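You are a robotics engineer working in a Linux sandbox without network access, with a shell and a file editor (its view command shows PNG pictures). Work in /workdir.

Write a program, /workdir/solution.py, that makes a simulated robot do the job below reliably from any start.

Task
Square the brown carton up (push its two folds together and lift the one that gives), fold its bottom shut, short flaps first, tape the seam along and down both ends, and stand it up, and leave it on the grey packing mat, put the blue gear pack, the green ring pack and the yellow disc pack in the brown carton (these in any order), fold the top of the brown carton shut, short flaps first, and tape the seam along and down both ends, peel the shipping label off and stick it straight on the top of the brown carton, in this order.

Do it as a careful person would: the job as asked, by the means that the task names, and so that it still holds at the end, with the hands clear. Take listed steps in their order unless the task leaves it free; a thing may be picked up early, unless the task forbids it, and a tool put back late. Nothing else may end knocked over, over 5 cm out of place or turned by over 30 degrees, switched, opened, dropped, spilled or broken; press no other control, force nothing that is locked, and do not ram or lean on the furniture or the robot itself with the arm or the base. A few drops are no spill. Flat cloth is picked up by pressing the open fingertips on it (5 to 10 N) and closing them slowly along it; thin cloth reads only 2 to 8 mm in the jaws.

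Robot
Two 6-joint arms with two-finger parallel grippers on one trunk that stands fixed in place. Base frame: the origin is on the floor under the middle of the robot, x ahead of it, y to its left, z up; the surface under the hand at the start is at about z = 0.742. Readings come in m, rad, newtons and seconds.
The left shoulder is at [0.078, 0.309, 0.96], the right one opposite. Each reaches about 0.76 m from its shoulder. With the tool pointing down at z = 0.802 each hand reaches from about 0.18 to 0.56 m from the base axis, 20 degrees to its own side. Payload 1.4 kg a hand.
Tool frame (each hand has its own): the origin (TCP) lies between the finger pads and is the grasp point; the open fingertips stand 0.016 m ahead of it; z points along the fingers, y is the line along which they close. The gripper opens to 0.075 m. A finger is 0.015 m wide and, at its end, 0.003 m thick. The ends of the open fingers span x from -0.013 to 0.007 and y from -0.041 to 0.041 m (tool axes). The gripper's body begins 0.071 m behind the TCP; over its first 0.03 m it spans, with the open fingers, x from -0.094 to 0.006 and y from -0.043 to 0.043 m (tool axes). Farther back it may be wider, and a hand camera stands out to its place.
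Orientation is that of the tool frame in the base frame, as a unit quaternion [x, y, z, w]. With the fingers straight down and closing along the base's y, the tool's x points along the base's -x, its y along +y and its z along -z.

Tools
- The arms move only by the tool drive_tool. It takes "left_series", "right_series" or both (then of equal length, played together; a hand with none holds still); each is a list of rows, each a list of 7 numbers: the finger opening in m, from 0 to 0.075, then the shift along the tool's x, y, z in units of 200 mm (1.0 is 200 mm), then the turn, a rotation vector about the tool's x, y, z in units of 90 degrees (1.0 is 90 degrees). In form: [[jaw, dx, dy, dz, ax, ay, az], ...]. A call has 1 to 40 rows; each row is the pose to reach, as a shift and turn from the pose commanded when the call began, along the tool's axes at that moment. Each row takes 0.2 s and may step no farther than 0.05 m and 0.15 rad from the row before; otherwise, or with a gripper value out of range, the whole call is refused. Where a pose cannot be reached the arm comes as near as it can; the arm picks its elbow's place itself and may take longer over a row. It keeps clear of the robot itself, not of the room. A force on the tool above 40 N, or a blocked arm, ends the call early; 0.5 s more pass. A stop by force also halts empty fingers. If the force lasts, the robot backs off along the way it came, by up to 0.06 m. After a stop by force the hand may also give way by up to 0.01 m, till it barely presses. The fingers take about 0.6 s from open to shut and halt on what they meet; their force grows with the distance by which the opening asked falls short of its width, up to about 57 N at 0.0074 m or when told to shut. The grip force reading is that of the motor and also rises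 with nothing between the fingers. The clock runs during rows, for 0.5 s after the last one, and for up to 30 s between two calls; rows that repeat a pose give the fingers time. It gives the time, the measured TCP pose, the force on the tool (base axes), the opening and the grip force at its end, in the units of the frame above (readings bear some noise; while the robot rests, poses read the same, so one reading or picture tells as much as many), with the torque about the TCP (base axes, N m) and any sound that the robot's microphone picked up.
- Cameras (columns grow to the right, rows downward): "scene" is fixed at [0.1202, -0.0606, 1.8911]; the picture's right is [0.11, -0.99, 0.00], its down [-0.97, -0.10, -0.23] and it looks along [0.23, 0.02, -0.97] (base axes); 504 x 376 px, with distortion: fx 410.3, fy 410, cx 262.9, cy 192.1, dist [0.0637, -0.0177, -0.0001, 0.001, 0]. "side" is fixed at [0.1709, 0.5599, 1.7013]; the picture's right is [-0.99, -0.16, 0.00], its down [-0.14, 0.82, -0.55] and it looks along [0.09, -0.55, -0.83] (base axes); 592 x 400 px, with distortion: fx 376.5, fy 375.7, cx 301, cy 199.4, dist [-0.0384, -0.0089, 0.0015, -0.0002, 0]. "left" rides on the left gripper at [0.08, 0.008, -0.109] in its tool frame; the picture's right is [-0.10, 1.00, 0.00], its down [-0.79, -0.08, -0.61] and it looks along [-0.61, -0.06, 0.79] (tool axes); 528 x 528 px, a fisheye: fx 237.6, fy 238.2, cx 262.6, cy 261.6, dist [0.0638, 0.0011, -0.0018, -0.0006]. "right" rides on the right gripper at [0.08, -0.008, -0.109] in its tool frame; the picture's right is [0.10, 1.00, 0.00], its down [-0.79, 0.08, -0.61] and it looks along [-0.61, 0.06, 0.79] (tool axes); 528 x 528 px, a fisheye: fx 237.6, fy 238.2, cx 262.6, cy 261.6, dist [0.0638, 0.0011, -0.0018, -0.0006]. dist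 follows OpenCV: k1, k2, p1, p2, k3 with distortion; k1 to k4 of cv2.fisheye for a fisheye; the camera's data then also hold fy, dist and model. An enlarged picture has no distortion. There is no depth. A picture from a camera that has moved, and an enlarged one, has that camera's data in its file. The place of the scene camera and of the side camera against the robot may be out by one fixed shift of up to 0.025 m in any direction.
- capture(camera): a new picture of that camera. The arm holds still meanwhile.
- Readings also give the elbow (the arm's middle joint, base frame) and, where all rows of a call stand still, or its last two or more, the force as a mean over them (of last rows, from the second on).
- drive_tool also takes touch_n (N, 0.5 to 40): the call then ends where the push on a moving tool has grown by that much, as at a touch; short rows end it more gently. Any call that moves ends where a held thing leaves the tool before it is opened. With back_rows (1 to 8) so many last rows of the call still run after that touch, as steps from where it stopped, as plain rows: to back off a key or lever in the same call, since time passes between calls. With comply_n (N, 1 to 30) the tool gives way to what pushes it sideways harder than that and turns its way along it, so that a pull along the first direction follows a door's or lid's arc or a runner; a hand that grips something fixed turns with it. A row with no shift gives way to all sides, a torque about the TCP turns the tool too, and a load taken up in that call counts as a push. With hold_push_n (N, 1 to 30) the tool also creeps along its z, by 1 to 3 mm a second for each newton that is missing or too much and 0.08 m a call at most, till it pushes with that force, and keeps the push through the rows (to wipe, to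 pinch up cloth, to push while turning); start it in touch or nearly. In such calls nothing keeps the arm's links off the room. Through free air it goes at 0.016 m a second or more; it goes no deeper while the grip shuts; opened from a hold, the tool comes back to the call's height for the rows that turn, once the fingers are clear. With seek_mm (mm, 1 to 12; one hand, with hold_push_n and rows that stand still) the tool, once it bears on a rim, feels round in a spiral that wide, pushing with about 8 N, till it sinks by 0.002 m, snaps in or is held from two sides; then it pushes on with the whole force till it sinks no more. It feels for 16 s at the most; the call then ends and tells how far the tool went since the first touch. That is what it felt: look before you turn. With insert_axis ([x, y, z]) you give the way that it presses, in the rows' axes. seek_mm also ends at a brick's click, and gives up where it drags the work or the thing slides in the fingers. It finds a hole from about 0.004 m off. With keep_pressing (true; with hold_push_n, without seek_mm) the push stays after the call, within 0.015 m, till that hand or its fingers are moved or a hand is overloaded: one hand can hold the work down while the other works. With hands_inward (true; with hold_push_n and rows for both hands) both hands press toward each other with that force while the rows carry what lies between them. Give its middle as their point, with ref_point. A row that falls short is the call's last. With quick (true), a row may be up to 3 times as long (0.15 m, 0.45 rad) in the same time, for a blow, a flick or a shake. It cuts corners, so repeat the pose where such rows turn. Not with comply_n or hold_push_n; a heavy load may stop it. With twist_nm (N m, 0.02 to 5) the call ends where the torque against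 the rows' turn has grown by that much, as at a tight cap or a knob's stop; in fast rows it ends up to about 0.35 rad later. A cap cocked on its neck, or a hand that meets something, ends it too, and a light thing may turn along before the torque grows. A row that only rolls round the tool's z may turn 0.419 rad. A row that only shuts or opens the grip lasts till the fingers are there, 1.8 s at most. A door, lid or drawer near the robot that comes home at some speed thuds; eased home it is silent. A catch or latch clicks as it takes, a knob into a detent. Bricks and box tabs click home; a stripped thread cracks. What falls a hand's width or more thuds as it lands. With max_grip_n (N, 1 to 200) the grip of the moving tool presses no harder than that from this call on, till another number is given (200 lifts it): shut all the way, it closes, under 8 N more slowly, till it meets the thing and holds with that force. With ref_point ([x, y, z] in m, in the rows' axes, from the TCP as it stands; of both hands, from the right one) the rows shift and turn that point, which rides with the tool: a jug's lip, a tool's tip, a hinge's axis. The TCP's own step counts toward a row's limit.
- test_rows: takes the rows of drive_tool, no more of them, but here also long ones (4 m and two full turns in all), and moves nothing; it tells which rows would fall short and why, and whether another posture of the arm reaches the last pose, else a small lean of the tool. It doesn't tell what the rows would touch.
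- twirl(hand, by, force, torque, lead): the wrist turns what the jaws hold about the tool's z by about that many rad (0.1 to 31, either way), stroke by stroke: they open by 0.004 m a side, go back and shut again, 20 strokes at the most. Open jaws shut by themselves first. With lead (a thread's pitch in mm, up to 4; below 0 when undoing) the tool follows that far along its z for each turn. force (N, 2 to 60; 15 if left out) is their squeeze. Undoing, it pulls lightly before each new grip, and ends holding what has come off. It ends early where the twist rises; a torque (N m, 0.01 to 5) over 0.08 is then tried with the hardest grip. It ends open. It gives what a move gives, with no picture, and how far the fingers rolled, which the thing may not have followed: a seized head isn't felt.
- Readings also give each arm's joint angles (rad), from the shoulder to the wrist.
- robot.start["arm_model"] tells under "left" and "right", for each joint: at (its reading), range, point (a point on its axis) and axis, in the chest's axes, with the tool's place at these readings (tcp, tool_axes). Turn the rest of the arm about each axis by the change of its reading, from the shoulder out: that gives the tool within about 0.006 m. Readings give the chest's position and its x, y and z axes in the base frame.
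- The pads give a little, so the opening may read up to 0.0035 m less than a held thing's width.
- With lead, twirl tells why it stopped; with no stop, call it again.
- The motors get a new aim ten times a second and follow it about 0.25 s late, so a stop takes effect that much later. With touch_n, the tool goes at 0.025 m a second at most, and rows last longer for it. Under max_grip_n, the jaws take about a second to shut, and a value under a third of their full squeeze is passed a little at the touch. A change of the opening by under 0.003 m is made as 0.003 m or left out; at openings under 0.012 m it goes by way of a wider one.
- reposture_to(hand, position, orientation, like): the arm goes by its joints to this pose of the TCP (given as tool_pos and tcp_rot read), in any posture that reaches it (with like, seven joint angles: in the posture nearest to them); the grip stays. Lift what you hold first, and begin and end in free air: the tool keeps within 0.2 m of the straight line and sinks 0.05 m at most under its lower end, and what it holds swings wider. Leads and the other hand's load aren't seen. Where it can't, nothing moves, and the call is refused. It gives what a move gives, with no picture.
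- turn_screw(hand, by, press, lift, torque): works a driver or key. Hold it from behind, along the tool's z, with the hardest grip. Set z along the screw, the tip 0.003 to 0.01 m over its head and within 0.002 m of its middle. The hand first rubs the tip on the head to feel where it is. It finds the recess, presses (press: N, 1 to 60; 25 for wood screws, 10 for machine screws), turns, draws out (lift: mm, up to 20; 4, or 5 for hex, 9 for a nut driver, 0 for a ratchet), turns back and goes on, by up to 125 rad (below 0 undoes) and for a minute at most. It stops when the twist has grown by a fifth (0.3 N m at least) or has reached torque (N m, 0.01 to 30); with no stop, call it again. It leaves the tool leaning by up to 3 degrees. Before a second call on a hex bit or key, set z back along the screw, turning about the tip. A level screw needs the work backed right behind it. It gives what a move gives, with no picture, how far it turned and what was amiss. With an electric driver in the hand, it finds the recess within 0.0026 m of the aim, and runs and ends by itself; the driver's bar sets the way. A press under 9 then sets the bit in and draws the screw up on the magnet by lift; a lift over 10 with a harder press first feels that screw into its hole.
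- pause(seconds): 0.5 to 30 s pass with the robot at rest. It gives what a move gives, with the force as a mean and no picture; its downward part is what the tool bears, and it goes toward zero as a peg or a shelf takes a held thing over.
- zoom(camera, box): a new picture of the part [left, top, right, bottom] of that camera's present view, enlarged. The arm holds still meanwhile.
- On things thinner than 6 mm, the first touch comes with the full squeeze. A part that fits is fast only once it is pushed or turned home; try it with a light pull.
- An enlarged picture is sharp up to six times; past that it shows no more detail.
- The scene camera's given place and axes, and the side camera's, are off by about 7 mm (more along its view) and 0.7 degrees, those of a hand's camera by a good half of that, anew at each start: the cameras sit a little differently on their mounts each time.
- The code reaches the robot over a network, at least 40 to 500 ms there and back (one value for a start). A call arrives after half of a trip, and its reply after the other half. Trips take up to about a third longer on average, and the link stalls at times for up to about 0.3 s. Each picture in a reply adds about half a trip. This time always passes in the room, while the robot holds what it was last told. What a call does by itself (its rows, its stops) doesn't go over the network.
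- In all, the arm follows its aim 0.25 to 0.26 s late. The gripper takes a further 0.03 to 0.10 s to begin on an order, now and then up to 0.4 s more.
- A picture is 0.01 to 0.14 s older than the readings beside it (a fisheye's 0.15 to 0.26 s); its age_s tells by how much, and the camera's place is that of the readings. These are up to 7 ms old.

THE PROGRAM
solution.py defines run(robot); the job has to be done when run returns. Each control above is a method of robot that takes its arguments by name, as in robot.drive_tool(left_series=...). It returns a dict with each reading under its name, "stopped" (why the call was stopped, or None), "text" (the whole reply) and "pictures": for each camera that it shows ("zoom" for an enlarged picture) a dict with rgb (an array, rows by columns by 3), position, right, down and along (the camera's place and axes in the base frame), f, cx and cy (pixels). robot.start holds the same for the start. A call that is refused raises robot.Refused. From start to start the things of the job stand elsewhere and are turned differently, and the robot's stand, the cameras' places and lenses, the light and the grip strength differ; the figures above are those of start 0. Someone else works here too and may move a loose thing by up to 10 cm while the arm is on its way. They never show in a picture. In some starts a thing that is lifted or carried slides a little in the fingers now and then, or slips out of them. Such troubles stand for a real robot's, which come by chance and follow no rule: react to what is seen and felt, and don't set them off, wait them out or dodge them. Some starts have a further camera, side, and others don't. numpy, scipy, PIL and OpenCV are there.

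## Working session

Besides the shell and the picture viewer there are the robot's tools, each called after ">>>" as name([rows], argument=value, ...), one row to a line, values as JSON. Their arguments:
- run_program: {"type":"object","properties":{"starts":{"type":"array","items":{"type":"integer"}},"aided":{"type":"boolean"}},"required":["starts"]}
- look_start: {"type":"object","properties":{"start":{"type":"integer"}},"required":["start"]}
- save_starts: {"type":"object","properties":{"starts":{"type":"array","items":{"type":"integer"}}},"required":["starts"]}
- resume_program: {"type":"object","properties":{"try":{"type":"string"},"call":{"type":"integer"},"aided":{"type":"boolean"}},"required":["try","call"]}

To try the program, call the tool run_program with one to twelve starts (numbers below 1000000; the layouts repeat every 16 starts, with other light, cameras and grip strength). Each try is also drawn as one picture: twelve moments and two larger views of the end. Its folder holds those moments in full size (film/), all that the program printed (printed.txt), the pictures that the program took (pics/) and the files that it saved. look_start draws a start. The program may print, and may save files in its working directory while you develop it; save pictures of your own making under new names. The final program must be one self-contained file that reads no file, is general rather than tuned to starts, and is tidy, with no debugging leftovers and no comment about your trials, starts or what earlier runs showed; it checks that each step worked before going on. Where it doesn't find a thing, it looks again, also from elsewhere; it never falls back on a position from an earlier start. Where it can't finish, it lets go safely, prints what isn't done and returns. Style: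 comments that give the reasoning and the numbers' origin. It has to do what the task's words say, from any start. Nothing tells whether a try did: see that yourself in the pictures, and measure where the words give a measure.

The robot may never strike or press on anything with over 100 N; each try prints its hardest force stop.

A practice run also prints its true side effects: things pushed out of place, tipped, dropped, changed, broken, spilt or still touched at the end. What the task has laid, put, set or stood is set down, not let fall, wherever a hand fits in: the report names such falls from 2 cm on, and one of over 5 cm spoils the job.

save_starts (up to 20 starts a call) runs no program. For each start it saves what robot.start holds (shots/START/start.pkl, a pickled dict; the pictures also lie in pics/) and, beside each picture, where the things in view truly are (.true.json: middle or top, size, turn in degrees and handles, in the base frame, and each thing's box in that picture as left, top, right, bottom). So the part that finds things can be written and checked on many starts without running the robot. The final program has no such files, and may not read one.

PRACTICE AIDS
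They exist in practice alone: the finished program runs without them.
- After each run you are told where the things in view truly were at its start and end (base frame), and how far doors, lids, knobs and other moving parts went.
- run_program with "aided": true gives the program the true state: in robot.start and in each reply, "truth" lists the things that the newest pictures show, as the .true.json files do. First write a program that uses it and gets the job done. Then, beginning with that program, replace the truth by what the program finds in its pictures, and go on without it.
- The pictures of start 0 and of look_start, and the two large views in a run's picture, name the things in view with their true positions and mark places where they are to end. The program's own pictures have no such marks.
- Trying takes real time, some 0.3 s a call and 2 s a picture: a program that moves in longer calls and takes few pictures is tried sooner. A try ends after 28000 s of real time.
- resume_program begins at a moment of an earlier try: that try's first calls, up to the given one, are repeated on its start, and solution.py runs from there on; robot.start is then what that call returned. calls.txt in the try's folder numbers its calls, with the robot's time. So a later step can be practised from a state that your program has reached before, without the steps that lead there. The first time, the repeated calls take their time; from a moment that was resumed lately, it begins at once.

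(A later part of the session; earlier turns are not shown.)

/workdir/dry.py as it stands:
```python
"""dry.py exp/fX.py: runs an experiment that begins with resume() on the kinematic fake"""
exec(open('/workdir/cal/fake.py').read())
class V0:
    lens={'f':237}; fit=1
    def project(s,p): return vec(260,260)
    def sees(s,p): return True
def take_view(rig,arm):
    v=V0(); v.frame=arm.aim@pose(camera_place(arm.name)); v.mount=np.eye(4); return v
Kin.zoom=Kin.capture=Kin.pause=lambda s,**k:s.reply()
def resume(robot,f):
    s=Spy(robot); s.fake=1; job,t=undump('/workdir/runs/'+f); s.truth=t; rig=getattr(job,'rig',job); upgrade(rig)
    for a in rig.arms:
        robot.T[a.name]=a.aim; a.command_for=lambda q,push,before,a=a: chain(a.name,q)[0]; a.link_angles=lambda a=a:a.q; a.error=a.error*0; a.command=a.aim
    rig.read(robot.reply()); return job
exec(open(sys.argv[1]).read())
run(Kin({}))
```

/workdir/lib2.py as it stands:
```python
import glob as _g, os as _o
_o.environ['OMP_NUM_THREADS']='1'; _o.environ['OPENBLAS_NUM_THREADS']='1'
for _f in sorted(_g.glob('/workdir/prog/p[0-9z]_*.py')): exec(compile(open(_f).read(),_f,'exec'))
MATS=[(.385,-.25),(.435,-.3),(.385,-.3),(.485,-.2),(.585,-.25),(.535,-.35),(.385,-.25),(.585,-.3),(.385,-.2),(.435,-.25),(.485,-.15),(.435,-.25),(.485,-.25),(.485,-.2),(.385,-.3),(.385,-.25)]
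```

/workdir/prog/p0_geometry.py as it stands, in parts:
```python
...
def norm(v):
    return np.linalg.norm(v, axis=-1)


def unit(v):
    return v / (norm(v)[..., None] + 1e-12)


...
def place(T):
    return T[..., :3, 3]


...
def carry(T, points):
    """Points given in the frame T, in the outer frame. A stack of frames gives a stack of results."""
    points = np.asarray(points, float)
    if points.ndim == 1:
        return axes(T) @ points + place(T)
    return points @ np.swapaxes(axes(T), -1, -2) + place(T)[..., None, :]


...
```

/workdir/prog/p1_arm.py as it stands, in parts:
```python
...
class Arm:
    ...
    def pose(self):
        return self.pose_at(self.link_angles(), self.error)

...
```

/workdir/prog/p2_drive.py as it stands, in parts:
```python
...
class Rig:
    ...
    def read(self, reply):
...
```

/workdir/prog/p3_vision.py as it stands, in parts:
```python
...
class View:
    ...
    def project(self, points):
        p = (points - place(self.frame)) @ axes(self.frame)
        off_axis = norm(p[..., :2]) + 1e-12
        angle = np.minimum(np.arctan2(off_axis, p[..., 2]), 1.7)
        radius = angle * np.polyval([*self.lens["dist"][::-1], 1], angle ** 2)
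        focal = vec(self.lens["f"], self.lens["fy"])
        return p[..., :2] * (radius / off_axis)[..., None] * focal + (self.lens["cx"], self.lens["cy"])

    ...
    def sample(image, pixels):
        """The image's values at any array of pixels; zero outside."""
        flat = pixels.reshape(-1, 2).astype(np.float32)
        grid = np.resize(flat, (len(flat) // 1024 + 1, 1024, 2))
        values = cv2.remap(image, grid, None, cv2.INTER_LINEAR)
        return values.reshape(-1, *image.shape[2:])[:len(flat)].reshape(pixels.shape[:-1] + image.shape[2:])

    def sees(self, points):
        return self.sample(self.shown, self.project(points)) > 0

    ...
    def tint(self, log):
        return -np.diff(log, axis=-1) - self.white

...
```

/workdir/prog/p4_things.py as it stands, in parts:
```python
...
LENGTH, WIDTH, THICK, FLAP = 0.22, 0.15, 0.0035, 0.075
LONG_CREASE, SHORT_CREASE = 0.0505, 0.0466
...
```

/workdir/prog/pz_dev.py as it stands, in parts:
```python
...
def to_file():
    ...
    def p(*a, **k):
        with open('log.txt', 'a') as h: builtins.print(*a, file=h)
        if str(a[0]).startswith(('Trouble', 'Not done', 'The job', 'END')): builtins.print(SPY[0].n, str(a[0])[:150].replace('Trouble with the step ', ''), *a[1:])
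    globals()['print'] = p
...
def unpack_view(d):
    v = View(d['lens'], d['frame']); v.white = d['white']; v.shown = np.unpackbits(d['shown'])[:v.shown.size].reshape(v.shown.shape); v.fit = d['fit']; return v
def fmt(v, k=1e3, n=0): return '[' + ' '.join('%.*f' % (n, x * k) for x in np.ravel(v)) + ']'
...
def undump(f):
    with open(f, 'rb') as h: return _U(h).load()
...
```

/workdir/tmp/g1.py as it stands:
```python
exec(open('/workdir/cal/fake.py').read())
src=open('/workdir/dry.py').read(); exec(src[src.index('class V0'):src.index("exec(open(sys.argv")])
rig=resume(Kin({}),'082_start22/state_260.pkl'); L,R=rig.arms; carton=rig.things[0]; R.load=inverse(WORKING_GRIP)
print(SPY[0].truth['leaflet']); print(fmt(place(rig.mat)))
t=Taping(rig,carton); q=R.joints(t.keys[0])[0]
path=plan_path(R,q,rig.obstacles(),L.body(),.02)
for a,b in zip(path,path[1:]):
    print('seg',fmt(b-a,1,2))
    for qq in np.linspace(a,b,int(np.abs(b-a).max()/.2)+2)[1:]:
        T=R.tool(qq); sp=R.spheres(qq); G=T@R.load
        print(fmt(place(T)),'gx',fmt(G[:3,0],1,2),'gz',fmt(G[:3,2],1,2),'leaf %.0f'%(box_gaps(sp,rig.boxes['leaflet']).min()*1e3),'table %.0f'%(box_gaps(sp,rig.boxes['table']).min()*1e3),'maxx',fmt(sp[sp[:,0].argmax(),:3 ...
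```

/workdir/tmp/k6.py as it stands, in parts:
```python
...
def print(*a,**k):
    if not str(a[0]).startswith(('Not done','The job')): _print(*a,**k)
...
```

```bash
cd /workdir; cat > tmp/d6.py <<'E'
exec(open('/workdir/cal/replay.py').read())
import re
SPY[0]=None
def prof(v,c,side):
    g=np.mgrid[0.01:0.071:0.01,-0.064:0.065:0.004]
    P=carry(c.pose,np.stack([0*g[0]+side*(LENGTH/2+THICK),g[1],LONG_CREASE-g[0]],-1))
    n=side*c.pose[:3,0]; cosv=unit(place(v.frame)-P.mean((0,1)))@n
    if cosv<.2 or v.sees(P).mean()<.8: return
    log=v.sample(v.log,v.project(P)); t=v.tint(log); y=np.abs(g[1][0])
    d=np.median(t[:,y<.014],1)-np.median(t[:,y>.038],1); b=np.median(log[:,y<.014,1],1)-np.median(log[:,y>.038,1],1)
    return '%s cos%.1f d%.2f '%('rl'[side<0],cosv,norm(place(v.frame)-P.mean((0,1))))+fmt(d.sum(-1),100)+fmt(b,100)
def top(v,c):
    g=np.mgrid[-0.1:0.101:0.025,-0.064:0.065:0.004]
    P=carry(c.pose,np.stack([g[0],g[1],0*g[0]+LONG_CREASE+THICK/2],-1)); t=v.tint(v.sample(v.log,v.project(P))); y=np.abs(g[1][0])
    return fmt((np.median(t[:,y<.014],1)-np.median(t[:,y>.038],1)).sum(-1),100)
for s in (17,20,21,22,34,39):
    for f in sorted(glob.glob('/workdir/runs/102_start%d/look_*.pkl'%s),key=lambda f:int(f.split('_')[-1][:-4])):
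        d=undump(f); c=d['thing']
        if c.name!='carton' or not c.standing or min(c.form[1],c.form[3])<25: continue
        o=[p for v in map(unpack_view,d['views']) for side in (1,-1) for p in [prof(v,c,side)] if p]
        if o or c.form[1]>70: print(s,f.split('_')[-1][:-4],'%.0f'%c.form[1],*o, top(unpack_view(d['views'][0]),c) if c.form[1]>70 else '')
E
python3 tmp/d6.py | cut -c1-220 | head -60
```

```text
17 234 40 l cos0.7 d0.27 [0 0 -0 -0 1 -0 -0][-2 -4 -1 -0 -1 1 2] 
17 275 44 l cos0.8 d0.28 [-2 -1 -0 -0 0 0 -0][1 2 2 0 1 0 1] 
17 315 51 l cos0.5 d0.29 [-0 -0 1 -1 1 0 1][-1 -1 -1 -0 -1 -0 0] 
17 406 90 l cos0.8 d0.28 [14 14 14 16 18 11 0][10 11 10 9 7 2 2] [80 79 79 78 76 78 78 80 76]
17 434 90 l cos0.6 d0.24 [4 6 11 18 22 9 0][9 8 6 4 3 1 1] [75 73 72 71 71 72 75 79 82]
17 744 40 l cos0.5 d0.31 [1 0 0 3 27 28 32][-2 -2 -1 -2 -3 -2 -3] 
17 835 90 l cos0.8 d0.29 [24 23 23 23 23 26 30][4 2 3 3 4 1 2] [87 85 84 84 82 81 82 83 83]
17 837 90 [74 73 67 57 42 30 35 51 83]
17 854 90 [33 42 57 74 75 89 89 89 93]
17 880 90 l cos0.5 d0.30 [15 16 14 13 23 27 28][7 6 7 7 1 -1 -0] [78 79 81 79 -4 -9 87 87 96]
17 882 90 [75 67 63 60 -5 -8 63 68 76]
20 345 38 l cos0.8 d0.26 [-3 -0 0 1 -1 1 -1][1 2 0 0 -1 -1 2] 
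20 424 46 l cos0.5 d0.27 [-3 0 -0 1 1 1 -1][1 -1 1 1 -2 1 2] 
20 437 45 l cos0.7 d0.26 [-0 0 -0 -1 -1 -0 -0][1 3 4 1 0 1 3] 
20 486 62 l cos0.5 d0.22 [0 0 0 1 -0 -0 -1][-4 -3 -2 -1 -0 0 0] 
20 539 52 l cos0.6 d0.25 [-1 -2 2 0 -0 1 -1][-1 0 -2 -0 -2 -2 0] 
20 552 49 l cos0.7 d0.21 [1 0 -0 -1 -1 0 -1][-1 2 3 4 3 4 4] 
20 601 53 l cos0.4 d0.28 [4 1 1 1 2 1 -0][-8 -0 -1 -1 -3 -3 -0] 
20 614 53 l cos0.8 d0.23 [0 0 1 -1 -0 -0 -1][-1 -1 1 1 1 2 1] 
20 662 54 l cos0.3 d0.28 [2 1 0 1 2 1 0][-3 -2 -0 -1 -3 -2 0] r cos0.3 d0.34 [18 18 15 16 23 17 1][-10 -6 -3 -5 -8 -6 -1] 
21 309 40 l cos0.6 d0.28 [-1 -0 1 -1 0 -0 0][4 1 3 3 -0 2 2] 
21 382 52 l cos0.5 d0.21 [-3 -1 -0 -1 -0 -0 0][5 6 6 5 3 3 3] 
21 395 51 l cos0.3 d0.26 [5 0 1 2 2 2 1][3 1 -0 -1 -1 -2 1] r cos0.2 d0.30 [14 13 11 12 10 4 -0][-3 -1 -0 -0 0 1 1] 
21 408 52 l cos0.7 d0.28 [0 -0 -0 -1 1 2 1][-0 1 2 1 1 -0 0] 
22 286 40 l cos0.6 d0.29 [-0 -1 -0 0 1 2 1][2 2 1 -0 -1 -1 -2] 
22 368 90 l cos0.5 d0.29 [9 7 8 7 8 5 1][10 14 13 12 11 1 -2] [78 78 80 79 80 82 81 82 83]
22 400 90 l cos0.4 d0.27 [-9 -17 -18 -20 -22 -10 1][30 32 32 36 35 12 -3] [54 66 73 78 81 83 85 87 89]
22 430 91 l cos0.7 d0.24 [17 15 14 12 13 6 1][7 8 10 9 10 1 0] r cos0.2 d0.25 [-22 -28 -23 -19 -18 -9 0][22 30 23 18 17 6 -2] [84 83 84 84 84 87 88 88 90]
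22 458 91 r cos0.9 d0.25 [23 20 19 17 18 12 1][6 7 7 8 6 1 1] [65 76 77 77 75 75 75 75 77]
22 488 90 l cos0.6 d0.24 [10 9 9 7 7 4 2][11 13 13 13 11 1 -1] r cos0.3 d0.27 [-10 -14 -15 -16 -18 -9 0][18 22 24 22 24 13 -1] [83 82 84 83 85 87 88 89 83]
34 265 41 l cos0.4 d0.29 [0 -0 -0 1 1 1 3][0 -1 -2 -3 -4 -4 -5] 
34 325 50 r cos0.2 d0.33 [3 -0 0 1 1 0 0][2 1 0 -1 -1 1 2] 
34 338 50 l cos0.5 d0.27 [-1 -1 1 1 -1 1 1][-2 -2 -3 -5 -5 -3 -4] 
34 421 91 l cos0.8 d0.28 [16 16 18 22 24 13 1][10 10 8 6 5 2 1] [90 89 89 87 86 89 94 94 79]
34 459 91 l cos0.6 d0.22 [19 16 13 12 10 3 0][5 9 9 5 9 -0 1] [71 71 70 69 68 71 73 79 87]
34 497 90 r cos0.3 d0.28 [-18 -20 -22 -25 -24 -15 -1][34 36 38 41 39 19 -2] [87 74 71 67 64 61 55 41 17]
34 527 88 l cos0.8 d0.24 [17 16 16 18 22 11 1][7 10 10 9 7 1 2] [80 78 78 76 76 76 77 77 68]
34 557 89 l cos0.6 d0.23 [13 11 10 9 7 2 -1][7 10 10 9 9 -1 -1] [70 70 70 70 70 72 73 75 84]
39 286 38 l cos0.8 d0.23 [0 1 1 1 1 0 1][0 1 2 3 1 1 2] r cos0.3 d0.32 [2 -0 1 -0 -0 0 1][-3 -1 -2 -1 -1 -1 -2] 
39 410 89 l cos0.8 d0.24 [11 7 9 9 12 7 -0][12 11 10 11 6 1 2] [88 85 87 88 86 85 87 65 4]
39 813 40 l cos0.2 d0.32 [1 1 2 4 5 6 9][4 1 1 4 9 10 9] r cos0.5 d0.29 [-1 0 0 3 25 27 20][-0 -0 -1 -1 -6 -7 -6] 
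39 919 30 l cos0.6 d0.29 [1 -1 -0 3 26 27 30][0 1 2 -1 0 -0 1] 
39 962 30 l cos0.4 d0.30 [0 0 -1 1 16 16 18][1 0 -0 0 3 5 5] r cos0.3 d0.30 [2 -0 -1 5 7 4 -3][1 1 2 -0 3 5 7] 
39 1005 30 l cos0.7 d0.28 [-2 -1 0 1 25 27 30][2 1 2 0 1 1 -0] 
39 1067 31 l cos0.6 d0.28 [1 -1 0 3 22 24 26][2 0 2 1 1 0 1] r cos0.2 d0.31 [4 0 2 3 -1 -5 -8][-0 2 1 2 7 11 14] 
39 1127 31 l cos0.8 d0.27 [-1 1 1 2 26 28 30][0 -1 1 -0 0 -0 -0] r cos0.3 d0.34 [4 2 2 8 12 8 3][-4 1 0 -2 -3 1 2] 
39 1188 31 l cos0.8 d0.24 [-2 -1 -1 1 23 27 28][2 1 3 1 2 0 1] 
39 1229 30 l cos0.7 d0.22 [-1 -0 -0 1 23 24 26][1 1 1 -2 1 1 2] 
```

```bash
cd /workdir; awk '/== fold the front top/{p=1} p' runs/102_start39/log.txt | grep -v "    check\|^  > \|fits \[\|saw .* gun\|no rip" | cut -c1-170 | sed 's/(the readings.*//; s/Trouble with the step //; s/ moved.*//; s/bbf.*btf/btf/' | head -24; echo; awk '/== fold the front bottom/{p=1} p' runs/102_start21/log.txt | grep -v "    check\|^  > \|fits \[" | cut -c1-170 | sed 's/(the readings.*//; s/Trouble with the step //; s/btf.*bw/bw/' | uniq -c | tail -22
```

```text
== fold the front top flap at call 813, t 1475, real 2149
   >> 825 ['stopped in row 6 (right hand): the held thing left the tool; the commanded pose is now the measured one']
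'tape the top': a move was cut short (stopped in row 6 (right hand): the held thing left the tool; the commanded pose is now the measured one).
'tape the top': the tape doesn't take.
   >> 898 ['stopped in row 7 (left hand): the held thing left the tool; the commanded pose is now the measured one']
   >> 905 ['heard: snap']
  saw 919 carton 0.88 [506 -212 797] yaw -86.6 [92 30 98 41 96 89 99 89 91]
      err [-0.5 -0.1 1.6] -0.3 btf=31 ftf=39 ltf=96 rtf=99 bw=93 lw=87 rw=87
      elsewhere 0.45 [3 1 -0]
   >> 938 ['stopped in row 6 (left hand): the held thing left the tool; the commanded pose is now the measured one']
'tape the top': a move was cut short (stopped in row 6 (left hand): the held thing left the tool; the commanded pose is now the measured one).
  saw 962 carton 0.86 [506 -212 797] yaw -86.3 [93 30 98 41 96 89 99 89 91]
      err [0.4 0.2 1.5] 0.1 btf=31 ftf=39 ltf=96 rtf=99 bw=93 lw=87 rw=87
      elsewhere 0.27 [2 2 -2]
   >> 982 ['stopped in row 5 (left hand): the held thing left the tool; the commanded pose is now the measured one']
'tape the top': a move was cut short (stopped in row 5 (left hand): the held thing left the tool; the commanded pose is now the measured one).
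  saw 1005 carton 0.91 [506 -212 797] yaw -86.4 [92 30 97 38 96 89 99 89 91]
      err [0.2 0.3 1.1] -0.0 btf=31 ftf=36 ltf=96 rtf=99 bw=93 lw=87 rw=87
      elsewhere 0.47 [4 0 2]
'tape the top': the tape doesn't take.
   >> 1045 ['stopped in row 7 (left hand): the held thing left the tool; the commanded pose is now the measured one']
   >> 1052 ['heard: snap']
  saw 1067 carton 0.88 [506 -211 796] yaw -86.1 [92 31 97 38 96 89 99 89 91]
      err [0.1 0.4 0.8] 0.3 btf=33 ftf=36 ltf=96 rtf=99 bw=93 lw=87 rw=87

      3    no rip wall 3
      1 'tape the bottom': the tape doesn't take.
      1    >> 368 ['heard: snap']
      1   saw 369 gun 0.61 [47 -20 9] yaw 0.7 [] moved [0 -2 -0] [-0.0 -0.2 -0.2]
      1   saw 382 carton 0.82 [413 -188 870] yaw -87.1 [88 52 83 88 98 1 1 1 2] moved [-19 80 -0] [0.6 0.2 0.9]
      1       err [1.0 -1.3 3.3] 0.1 bbf=53 fbf=53 lbf=96 rbf=100 bw=92 lw=88 rw=88
      1   saw 395 carton 0.84 [409 -223 869] yaw -106.0 [87 51 83 89 98 1 0 1 1] moved [-31 38 -0] [-0.1 -0.1 -20.5]
      1       err [0.3 -0.7 2.8] 0.1 bbf=53 fbf=51 lbf=96 rbf=100 bw=93 lw=87 rw=87
      1       elsewhere 0.33 [9 -15 -1]
      1   saw 408 carton 0.77 [434 -257 870] yaw -86.4 [90 52 83 89 97 -0 -0 1 0] moved [-6 3 1] [-0.4 -0.3 -0.9]
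      1       err [0.9 0.5 3.2] -0.2 bbf=53 fbf=51 lbf=96 rbf=100 bw=89 lw=91 rw=91
      1   saw 411 gun 0.88 [439 -663 771] yaw 24.3 [] moved [0 -2 1] [-0.1 -0.3 1.3]
      1   saw 413 gun 0.72 [439 -663 772] yaw 23.2 [] moved [-0 -0 1] [0.1 -0.2 -1.1]
      1   saw 419 gun 0.51 [48 -20 5] yaw 0.3 [] moved [0 -1 -0] [0.0 -0.6 0.5]
      1   saw 426 gun 0.64 [47 -18 5] yaw 0.8 [] moved [-0 1 0] [-0.1 -0.1 0.5]
      1 'tape the bottom': the gun is caught.
      2 'tape the bottom': the right hand finds no free way.
      1    >> 448 ['heard: snap']
      3 'tape the bottom': the right hand finds no free way.
      3 'draw the hands clear': the right hand finds no free way.
      1 Not done: tape the bottom; lay the gun aside; stand the carton up; put the green pack in; put the blue pack in; put the yellow pack in; fold the left top flap; fold the r
      1 END real 1642 cpu 179
```

```bash
cd /workdir; wc -l prog/*.py; cat mk2.sh; cat exp/g1.py; cat tmp/sub.py
```

```text
   142 prog/p0_geometry.py
   311 prog/p1_arm.py
   226 prog/p2_drive.py
   377 prog/p3_vision.py
   445 prog/p4_things.py
   246 prog/p5_carton.py
   178 prog/p6_flaps.py
   188 prog/p7_tape.py
   242 prog/p8_fill.py
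   292 prog/p9_job.py
   146 prog/pz_dev.py
  2793 total
#!/bin/bash
# mk2.sh [exp file]: builds solution.py from prog/ (with the dev part and the experiment if one is given)
cd /workdir
if [ -z "$1" ]; then cat prog/p[0-9]_*.py | grep -v '#dev$' > solution.py; else cat prog/p[0-9]_*.py prog/pz_dev.py "$@" > solution.py; fi
python3 -m py_compile solution.py; date

def spied(name, cam='scene'):
    """logs every move made inside the function of that name"""
    owner, key = (globals(), name) if '.' not in name else (None, name.split('.')[1])
    f = globals()[name] if owner else getattr(globals()[name.split('.')[0]], key)
    def g(*a, **k):
        global LEVEL
        old, lv = Rig.move, LEVEL; print('  >', name); spy_moves(None, cam); LEVEL = 3
        try: return f(*a, **k)
        finally: Rig.move = old; LEVEL = lv
    if owner: owner[key] = g
    else: setattr(globals()[name.split('.')[0]], key, g)
def run(robot):
    global LEVEL; LEVEL=1; TRACE[:]=[0]; to_file()
    spied('roll_over')
    for n in ('lower_pack','push_aside','Labelling.peel','Labelling.stick'): spied(n,None)
    try: Job(Spy(robot)).work()
    except Exception:
        import traceback; print('END', traceback.format_exc()[-600:])
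    print('END real %.0f cpu %.0f'%(_time.time()-SPY[0].t0,_time.process_time()))
def sub(p,*pairs):
    p='/workdir/prog/'+[f for f in __import__('os').listdir('/workdir/prog') if f.startswith(p)][0]; s=open(p).read()
    for a,b in zip(pairs[::2],pairs[1::2]):
        assert a in s,(p,a)
        s=s.replace(a,b)
    open(p,'w').write(s)
def between(p,a,b,new):
    p='/workdir/prog/'+[f for f in __import__('os').listdir('/workdir/prog') if f.startswith(p)][0]; s=open(p).read()
    i=s.index(a); j=s.index(b,i+1) if b else len(s)
    open(p,'w').write(s[:i]+new+s[j:])
```

```bash
cd /workdir; cat prog/p6_flaps.py
```

```text
# ---------------------------------------------------------------------------------------------------------
# Folding the flaps. A crease springs back to about 0.54 of the largest angle to which it was folded.
# ---------------------------------------------------------------------------------------------------------
# The four edges of the shut fingers: the corner of the tip where each begins, and its direction from there.
FINGER_CORNERS = np.array([(x, y, TIP[2]) for x in (0.005, -0.008) for y in (-0.003, 0.003)])
FINGER_EDGES = np.array([(x, y, -1) for x in (0.03, -0.85) for y in (-0.47, 0.47)])


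class Fold:
    """The plan to fold a short flap. An edge of the shut right fingers, which slants up toward the carton's middle, is
    laid across the flap's free edge and pressed down; later the fingertip comes to lie on the flap's face. The flap
    goes right down into the carton, so that it comes to rest level."""
    END, TORQUE = 163, 0.27     # degrees; N m, measured, and alike at all angles

    def __init__(self, rig, carton, flap):
        self.rig, self.arm, self.carton, self.flap = rig, rig.right, carton, flap
        self.angles = angles = np.linspace(min(carton.angle(flap), 80), self.END, 13)
        crease, overhang = carton.crease(flap), 0.018
        rims = turn(X, -angles) @ (0, -THICK / 2, FLAP)

        def make(along, aside, roll, slant):
            R = turn(Y, aside) @ turn(Z, roll) @ DOWN
            edges = (FINGER_EDGES @ np.swapaxes(R, 1, 2))[..., 1:]
            lowest, rise = heading(edges).argmin(1), slant - heading(edges).min(1)
            extent = norm(edges)[np.arange(len(R)), lowest]
            leads = np.minimum(slant[:, None], 90 - angles)     # of the line from the fingertip to the flap's edge
            tips = rims + along[:, None, None] * X - overhang * turn(X, leads)[..., 1]
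            way = crease @ holding(tips, (turn(X, rise) @ R)[:, None], FINGER_CORNERS[lowest, None])
            levers = (FLAP - overhang * (leads < slant[:, None])) * sind(np.maximum(angles + leads, 28))
            pushes = -(axes(crease) @ turn(X, leads))[..., 2] * (self.TORQUE / levers)[..., None]
            good = (extent > 0.65) & (heading(edges).max(1) + rise < 269 - self.END) & (lowest >= 2)
            return (only(good, np.concatenate([shifted(way[:, :1], 0.025 * Z), way], 1)), pushes,
                    FINGER_CORNERS[lowest] + FINGER_EDGES[lowest] * (0.6 * overhang / extent)[:, None])

        checks = {k + 1: {"touched": carton.posed(**{flap: angles[max(k, 0)]}).boxes()} for k in (-1, 0, 3, 6, 9, 12)}
        self.way, self.pushes, self.point = rig.plan(
            self.arm, f"fold the {flap} flap", make, [(-0.04, 0, 0.04), (-25, 0, 25), (60, 90, 120), (24, 30, 45)], checks,
            gap=0, but=["carton"], beside=FAR_AWAY, tip=0.045)

    def spheres(self):
        """Where the arm goes, but for what dips into the carton."""
        spheres = np.vstack(self.arm.spheres(self.arm.joints(self.way[1::3])[0], 0))
        return spheres[spheres[:, 2] > place(self.carton.crease(self.flap))[2]]

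    def run(self):
        rig, arm, reached = self.rig, self.arm, self.angles[0]
        arm.point = self.point
        rig.travel(arm, self.way[0], 0)
        check_carton(rig, arm, self.carton)
        rig.settle(arm, shifted(self.way[1], 0.004 * Z), 0.002, step=0.01)
        for k in rig.follow(arm, self.way[1:], self.pushes, 0.006):
            reached = self.angles[k]
        watch(rig, *rig.arms)  #dev
        rest = 0.54 * reached
        back = list(self.way[1:][(self.angles > rest - 20) & (self.angles <= reached)][::-1])
        rig.move({arm: back + [shifted(back[-1], 0.025 * Z)]}, {arm: np.zeros((len(back) + 1, 3))}, step=0.012)
        self.carton.form = self.carton.posed(**{self.flap: rest}).form
        if reached < self.angles[-2]:
            raise Mishap(f"the {self.flap} flap is caught")


class Pinch:
    """The plan to pinch a long flap and to lead it through some states of the carton. A push on a flap would slide or
    tip the light carton; the pinch turns it while the hand bears straight down."""
    OPENING = 0.03

    def __init__(self, rig, arm, flap, states, beside=FAR_AWAY, enough=0.1):
        self.rig, self.arm, self.carton = rig, arm, states[0]
        frames = np.array([state.crease(flap) @ pose(0 * Z, turn(X, -state.angle(flap))) for state in states])

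        def make(end, along, height, tilt, side, lead):
            grips = pose(np.c_[np.sign(end) * along, 0 * along, height], attitude(180 * (end > 0), tilt, 180 * (side > 0)))
            held = frames @ grips[:, None]
            held[:, 0, :3, :3] = turn(frames[0, :3, 0], -lead) @ axes(held[:, 0])    # the jaws may begin ahead of the flap
            clear = held @ pose(-Z * 0.055)
            return [np.concatenate([clear[:, :1], held, clear[:, -1:]], 1)]

        checks = {0: {"touched": states[0].boxes()}, len(states) + 1: {"touched": states[-1].boxes()}}
        for k, state in enumerate(states):
            others = [box for part, box in enumerate(state.boxes()) if part != 3 + FORM.index(flap)]
            checks[k + 1] = {"touched": others, "gap": self.OPENING * (state in (states[0], states[-1]))}
        self.way, = rig.plan(arm, f"pinch the {flap} flap", make,
                             [(-1, 1), (0.03, 0.09, 0.1), (0.04, 0.055, 0.064), (0, 55, 110), (-1, 1), (0, 0, 20)],
                             dict(sorted(checks.items())), enough, gap=self.OPENING, but=["carton"], tip=0, beside=beside)

    def take(self):
        rig, arm = self.rig, self.arm
        arm.point = 0 * Z
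        rig.travel(arm, self.way[0], self.OPENING)
        check_carton(rig, arm, self.carton)
        pinch(rig, arm, self.way)

    def lead(self, push, way=None, **options):
        way = self.way[2:-1] if way is None else way
        self.rig.move({self.arm: way}, {self.arm: np.tile(push, (len(way), 1))}, least=3, **options)

    def let_go(self):
        rig, arm = self.rig, self.arm
        rig.move({arm: arm.aim}, {arm: 0 * Z}, least=2)
        rig.set_jaw(arm, self.OPENING)
        rig.move({arm: self.way[-1]}, step=0.015)


def fold_long_flap(rig, carton, flap):
    """At about 75 degrees the lower finger comes to lie on the end wall."""
    angles = carton.angle(flap), *np.linspace(max(carton.angle(flap), 0), 74, 5)[1:], 41
    states = [carton.posed(**{flap: angle}) for angle in angles]
    grip = first_of(lambda option: Pinch(rig, option[1], flap, states, enough=option[0]),
                    list(itertools.product((0.4, 0.05), rig.arms)))
    rig.park(rig.other(grip.arm))
    grip.take()
    # The soft wrist trails by some 5 degrees under the crease's torque.
    grip.lead(-6 * Z, [*grip.way[2:-2], blend(*grip.way[-4:-2], 1.35)], step=0.008, rest=2)
    watch(rig, grip.arm)  #dev
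    grip.lead(-3 * Z, grip.way[-2:-1], step=0.012)
    grip.let_go()
    carton.form = states[-1].form


def drag_carton(rig, carton, goal, mass):
    """Draws the standing carton, with so much mass in it, along by a long flap, turning it by 45 degrees at most."""
    by = np.clip(wrap(heading(goal[:3, 0]) - carton.yaw), -45, 45)

    def plan(option):
        share, flap, arm = option
        feet = blend(carton.foot, flat_pose(*place(goal)[:2], carton.yaw + by, MAT_Z), np.linspace(0, share, 3)[:, None])
        states = [carton.posed(foot @ inverse(carton.foot) @ carton.pose) for foot in feet]
        return Pinch(rig, arm, flap, states), states[-1]

    grip, end = first_of(plan, list(itertools.product((1, 0.5), ("front", "back"), rig.arms)))
    rig.park(rig.other(grip.arm))
    grip.take()
    grip.lead(FRICTION * 9.81 * mass * unit(place(end.pose) - place(carton.pose)), step=0.008, rest=3)
    grip.let_go()
    carton.pose = end.pose


def back_left_wall(rig, carton, fold):
    """The left fingertip stands against the left wall, across from where the folding one will end."""
    arm, wall = rig.left, carton.crease("left")
    inward = wall[:3, 1]

    def make(along, depth, azimuth, tilt, roll):
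        R = attitude(carton.yaw + azimuth, tilt, roll)
        points = leading(R, inward)
        touch = holding(carry(wall, np.c_[along, 0 * along - THICK / 2, -depth]), R, points)
        return np.stack([shifted(touch, -0.025 * inward), touch], 1), points

    middle = carry(inverse(wall), carry(fold.way[-1], fold.point))[0]
    way, arm.point = rig.plan(arm, "back the carton", make,
                              [middle + vec(-0.008, 0, 0.008), (0.035, 0.045, 0.06), (-50, 0, 50), (45, 65, 90), (-180, 180)],
                              {0: {}, 1: {}}, gap=0, touched=carton.boxes(), but=["carton"], beside=fold.spheres())
    rig.travel(arm, way[0], 0)
    check_carton(rig, arm, carton)
    rig.settle(arm, way[1], step=0.008)
    return way[0]


def fold_short_flap(rig, carton, flap, light):
    """The left hand can't reach down into the carton, so the right one folds both short flaps. These take an outward
    push in the end, from which a light carton would tip. For the left flap a fingertip backs it; for the right one
    the left hand pinches the front flap, leans it out of the way and bears down on it."""
    fold = Fold(rig, carton, flap)
    if not light:
        rig.park(rig.left)
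        return fold.run()
    rig.park(rig.right)
    if flap == "left":
        clear = back_left_wall(rig, carton, fold)
        fold.run()
        return rig.move({rig.left: clear})
    grip = Pinch(rig, rig.left, "front", [carton, carton.posed(front=-5)], fold.spheres())
    grip.take()
    grip.lead(-5 * Z, rest=1)
    fold.run()
    grip.let_go()
```

```bash
cd /workdir; cat prog/p9_job.py
```

```text
# ---------------------------------------------------------------------------------------------------------
# The job
# ---------------------------------------------------------------------------------------------------------
# A fit or a search that finds nothing to work with fails with one of the latter two.
TROUBLES = Mishap, ValueError, IndexError


def back_off(rig):
    """After a mishap: draws both hands clear, and takes note of a load that has slipped out."""
    for arm in rig.arms:
        if not arm.in_step:
            rig.regain_step(arm)
        with contextlib.suppress(Mishap):
            rig.move({arm: arm.pose}, {arm: 0 * Z}, least=2, rest=3)
        if arm.held and arm.gap < 0.01:
            thing, arm.held, fell = arm.held, None, arm.pose @ arm.load
            thing.pose, thing.share = flat_pose(*place(fell)[:2], heading(fell[:3, 0]), thing.rest_z), 0
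            rig.things.append(thing)
        with contextlib.suppress(Mishap):
            if not arm.held and arm.gap > 0.001:
                rig.set_jaw(arm, max(arm.gap, 0.025))
            if place(arm.aim)[2] < 1:
                away = hovering(arm.aim @ pose(-0.02 * Z * (not arm.held)), 0.02)
                way = [T for T in (away, hovering(away, 0.04)) if arm.joints(T)[1] > 0.05]
                rig.move({arm: way or arm.aim}, step=0.012)
    for arm in rig.arms:
        if not arm.held:
            with contextlib.suppress(Mishap):
                rig.park(arm)


class Job:
    """Each step looks, and tells that its goal is reached or else acts once."""

    def __init__(self, robot):
        self.rig = Rig(robot)
        self.carton, self.gun, self.feeder = Carton(), new_gun(), new_feeder()
        self.packs = [new_pack(colour) for colour in ("green", "blue", "yellow")]
        self.packed = {}        # the poses of the packs that are in the carton, in the frame of its foot
        self.views, self.gun_home, self.gun_stand = [], None, None
        self.doubt = None       # about the carton, since it was last seen
        self.fussy = False      # about the carton's place: so it is after a mishap, till the carton has been moved
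        self.count = 0          # of the steps that are done

    def steps(self):
        """What is to be done, how, and in how many rounds at most."""
        def closing(end):
            return [(f"fold the {flap} {end} flap", functools.partial(self.fold, flap), 7)
                    for flap in ("left", "right", "back", "front")] + [(f"tape the {end}", self.tape, 10)]

        return [("find the things", self.survey, 6), ("make room", self.make_room, 8),
                ("slide the flat carton into reach", self.slide, 9), ("square the carton up", self.square, 8),
                ("stand it on its top", self.stand, 5), *closing("bottom"),
                ("lay the gun aside", self.lay_gun_aside, 6), ("stand the carton up", self.turn_over, 9),
                *((f"put the {pack.name} in", functools.partial(self.stow, pack), 10) for pack in self.packs),
                *closing("top"), ("put the gun back", self.return_gun, 8), ("stick the label on", self.label, 5),
                ("leave the carton on the mat", self.leave, 2)]

    def look(self):
        if self.doubt is not None:
            see_carton(self.rig, self.carton, **self.doubt)
        self.doubt = None
        for pack, at in self.packed.items():
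            pack.pose = self.carton.foot @ at

    def goal(self, posture):
        """Where the carton is to be: on the mat, where both hands reach it and the leaflet and the gun leave room.
        Bottom up it may stand partly beside the mat."""
        x, y, _ = place(self.rig.mat)
        if posture == "flat":
            foot = flat_pose(np.clip(0.49, x - 0.06, x + 0.05), np.clip(-0.12, y + 0.06, y + 0.09), -96, MAT_Z)
            return foot @ pose(X * WIDTH / 2)
        x = max(0.44, x - 0.14) if posture == "bottom up" else np.clip(0.44, x - 0.075, x + 0.075)
        return flat_pose(x, np.clip(-0.165, y - 0.09, y + 0.09), -85.5, MAT_Z)

    def off(self, goal, shift, yaw):
        return (np.abs(place(goal) - place(self.carton.foot))[:2] > shift).any() or abs(
            wrap(self.carton.yaw - heading(goal[:3, 0]))) > yaw

    def overhang(self):
        """How far the carton's walls stand out over the mat's edge."""
        return (np.abs(carry(inverse(self.rig.mat), self.carton.corners()[:32])) - MAT_HALF)[:, :2].max()

    def survey(self):
        rig, things = self.rig, [self.carton, self.gun, self.feeder, *self.packs]
        if not self.views:
            self.views = get_bearings(rig)
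        missing = [thing for thing in things if thing.share < 0.42 and find_anywhere(thing, self.views, rig.mat) < 0.42]
        note('   found', *(t.name + ' %.2f' % t.share for t in things))  #dev
        if missing:
            for arm in rig.arms:
                around = carry(rig.mat, MAT_POINTS[::4] - 0.25 * MIRROR[arm.name] * Y)
                self.views.append(look_from(rig, arm, around, (0.3, 0.55), avoid=self.views))
            return False
        face_flat_right(self.carton, nearest_views(self.views, place(self.carton.pose), 6))
        report(rig, self.carton, [], (self.carton.pose, 0))  #dev
        rig.things, self.views, self.gun_home = things, [], self.gun.pose
        del rig.boxes["unseen"]
        return True

    def see_pack(self, pack):
        first_of(lambda arm: see(self.rig, pack, [arm], 0.015, 8), self.rig.arms[::1 if pack.pose[1, 3] > 0.13 else -1])

    def make_room(self):
        """Moves a pack that the standing carton would come too near to, for its own sake or for the hand's."""
        rig, ends = self.rig, [self.goal(posture) for posture in ("bottom up", "upright")]
        space = blend(*ends, 0.5), vec(LENGTH / 2 + 0.005, WIDTH / 2 + 0.005 + norm(place(ends[0]) - place(ends[1])) / 2, 0.18)
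        for pack in self.packs:
            gap = box_gaps(carry_spheres(pack.pose, pack.spheres), space).min()
            rig.boxes["carton's space"] = space
            hindered = gap < 0.025 or gap < 0.06 and upright_grips(rig, pack, alike(pack, np.arange(4) / 4)).max() < 0.5
            spots = free_spots(rig, pack) if hindered else None
            del rig.boxes["carton's space"]
            if hindered:
                self.see_pack(pack)
                return bring_pack(rig, pack, spots)
        return True

    def slide(self):
        self.look()
        if not self.off(self.goal("flat"), (0.015, 0.035), 7):
            return True
        self.doubt = dict(shift=0.02, yaw=8, shear=0.5)
        slide_flat(self.rig, self.carton, self.goal("flat"))

    def square(self):
        self.look()
        shear = self.carton.angle("shear")
        if shear > 75:
            return True
        if shear < 15 and self.fussy and not self.slide():
            return False
        self.doubt = dict(shear=10, others=[copy.copy(self.carton)])
        square_up(self.rig, self.carton)

    def stand(self):
        self.look()
        if self.carton.standing:
            return True
        self.doubt = dict(shift=0.015, others=[copy.copy(self.carton)])
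        stand_up(self.rig, self.carton, self.goal("bottom up"))

    def in_place(self):
        """Draws the carton back by a long flap if the work has shifted it, unless tape holds that flap down."""
        self.look()
        carton, upright = self.carton, self.carton.form[5] > 45
        goal = self.goal("upright" if upright else "bottom up")
        astray = self.off(goal, *((0.01, 3) if self.fussy else (0.025, 8))) or upright and self.overhang() > 0.015
        if astray and carton.angle("front") < 60:
            self.doubt, self.fussy = dict(shift=0.015), False
            drag_carton(self.rig, carton, goal, sum(pack.mass for pack in self.packed))
        return self.doubt is None

    def fold(self, flap):
        self.look()
        # The packs keep a short flap from going down as far as in the empty carton.
        if self.carton.angle(flap) > (35 if flap in ("front", "back") else 72 if self.packed else 85):
            return True
        if self.in_place():
            self.doubt = dict(shift=0.015, yaw=6, scan=[flap])
            if flap in ("front", "back"):
                fold_long_flap(self.rig, self.carton, flap)
            else:
                fold_short_flap(self.rig, self.carton, flap, not self.packed)

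    def tape(self):
        rig, gun = self.rig, self.gun
        if not self.in_place():
            return False
        rig.park(rig.left)
        see(rig, gun, [rig.right], 0.015, 8)
        if not can_take_gun(rig, gun):
            return move_gun(rig, gun, self.gun_home, False)
        self.gun_stand = gun.pose if self.gun_stand is None else self.gun_stand
        pick_up(rig, rig.right, gun, gun.pose @ WORKING_GRIP, HANDLE_OPENING, HANDLE_WIDTH)
        rig.right.source = self.gun_stand, HANDLE_OPENING
        taping = Taping(rig, self.carton, not self.packed)
        self.doubt = dict(shift=0.015, yaw=6, scan=["front", "back"])
        taping.begin()
        taping.finish()
        self.doubt = dict(shift=0.015, yaw=6)
        try:
            taping.part()
        except Mishap:      # the strip is laid, and parts as the gun is taken away
            back_off(rig)
        return True

    def lay_gun_aside(self):
        """The gun has been put back by now. If it slipped on the way, it may lie where the carton is to swing."""
        rig, gun = self.rig, self.gun
        if gun.share == 0:
            see(rig, gun, [rig.right], 0.015, 8)
        if box_gaps(carry_spheres(gun.pose, gun.spheres), (self.carton.foot, vec(0.17, 0.2, 0.2))).min() > 0:
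            return True
        move_gun(rig, gun, self.gun_home, False)

    def return_gun(self):
        see(self.rig, self.gun, [self.rig.right], 0.015, 8)
        miss = twist_between(self.gun.pose, self.gun_home)
        if norm(miss[:2]) < 0.02 and abs(miss[5]) < math.radians(12):
            return True
        move_gun(self.rig, self.gun, self.gun_home, True)

    def turn_over(self):
        self.look()
        carton = self.carton
        if carton.standing and carton.form[5] > 45:
            return True
        self.doubt = dict(shift=0.015, yaw=6, others=carton.tumbled())
        if carton.pose[0, 2] < -0.6:        # its open end faces the robot
            stand_up(self.rig, carton, self.goal("upright"))
        else:
            roll_over(self.rig, carton, self.goal("bottom up"))

    def stow(self, pack):
        rig, carton, (first, second, _) = self.rig, self.carton, self.packs
        if not self.in_place():
            return False
        if pack.share == 0 and inside(carton, pack) is not None:    # it has slipped out over the carton
            look_inside(rig, carton, pack)
            if pack.share < 0.3:
                self.see_pack(pack)
        at = inside(carton, pack)
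        if at is not None:
            self.packed[pack] = inverse(carton.foot) @ pack.pose
            if pack is not first or abs(at[1]) > WIDTH / 2 - pack.halves[0, 1] - 0.007:
                return True
            del self.packed[pack]
            push_aside(rig, carton, pack, np.sign(at[1]))
        else:
            self.see_pack(pack)
            likes = alike(pack, np.arange(4) / 4)
            free = upright_grips(rig, pack, likes)
            if free.max() < 0.4:
                return bring_pack(rig, pack, free_spots(rig, pack))
            rig.park(rig.left)
            take_pack(rig, rig.right, pack, likes[free.argmax()], pack_grip(pack))
            across = 0.008 if pack is first else -0.008 * np.sign(inside(carton, first)[1])
            lower_pack(rig, carton, across, FLOOR + 2 * second.halves[0, 2] * (pack not in (first, second)))
        look_inside(rig, carton, pack)

    def label(self):
        rig = self.rig
        self.look()
        if label_shows(rig, self.carton):
            return True
        see(rig, self.feeder, [rig.left])
        labelling = first_of(lambda arm: Labelling(rig, arm, self.feeder, self.carton), rig.arms)
        labelling.peel()
        mark(self, 'peeled')  #dev
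        self.doubt = {}
        labelling.stick()
        labelling.smooth()

    def leave(self):
        self.look()
        return self.overhang() < 0.04

    def empty_hands(self):
        for arm in self.rig.arms:
            if arm.held:
                put_back(self.rig, arm)

    def achieve(self, what, step, rounds):
        for _ in range(rounds):
            try:
                self.empty_hands()
                if step():
                    return True
            except TROUBLES as trouble:
                print(f"Trouble with the step '{what}': {trouble}.")
                if not isinstance(trouble, Mishap): print('END', __import__('traceback').format_exc()[-500:])  #dev
                self.fussy = True
                back_off(self.rig)
        return False

    def work(self):
        steps = self.steps()
        while self.count < len(steps) and self.achieve(*steps[self.count]):
            self.count, self.fussy = self.count + 1, False
            mark(self, steps[self.count - 1][0])  #dev
            if self.count == STOP[0]: return  #dev
        undone = [what for what, _, _ in steps[self.count:]]
        if not self.achieve("draw the hands clear", lambda: [self.rig.park(arm) for arm in self.rig.arms], 3):
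            undone.append("draw the hands clear")
        print("Not done: " + "; ".join(undone) if undone else "The job is done.")


def run(robot):
    Job(robot).work()
```

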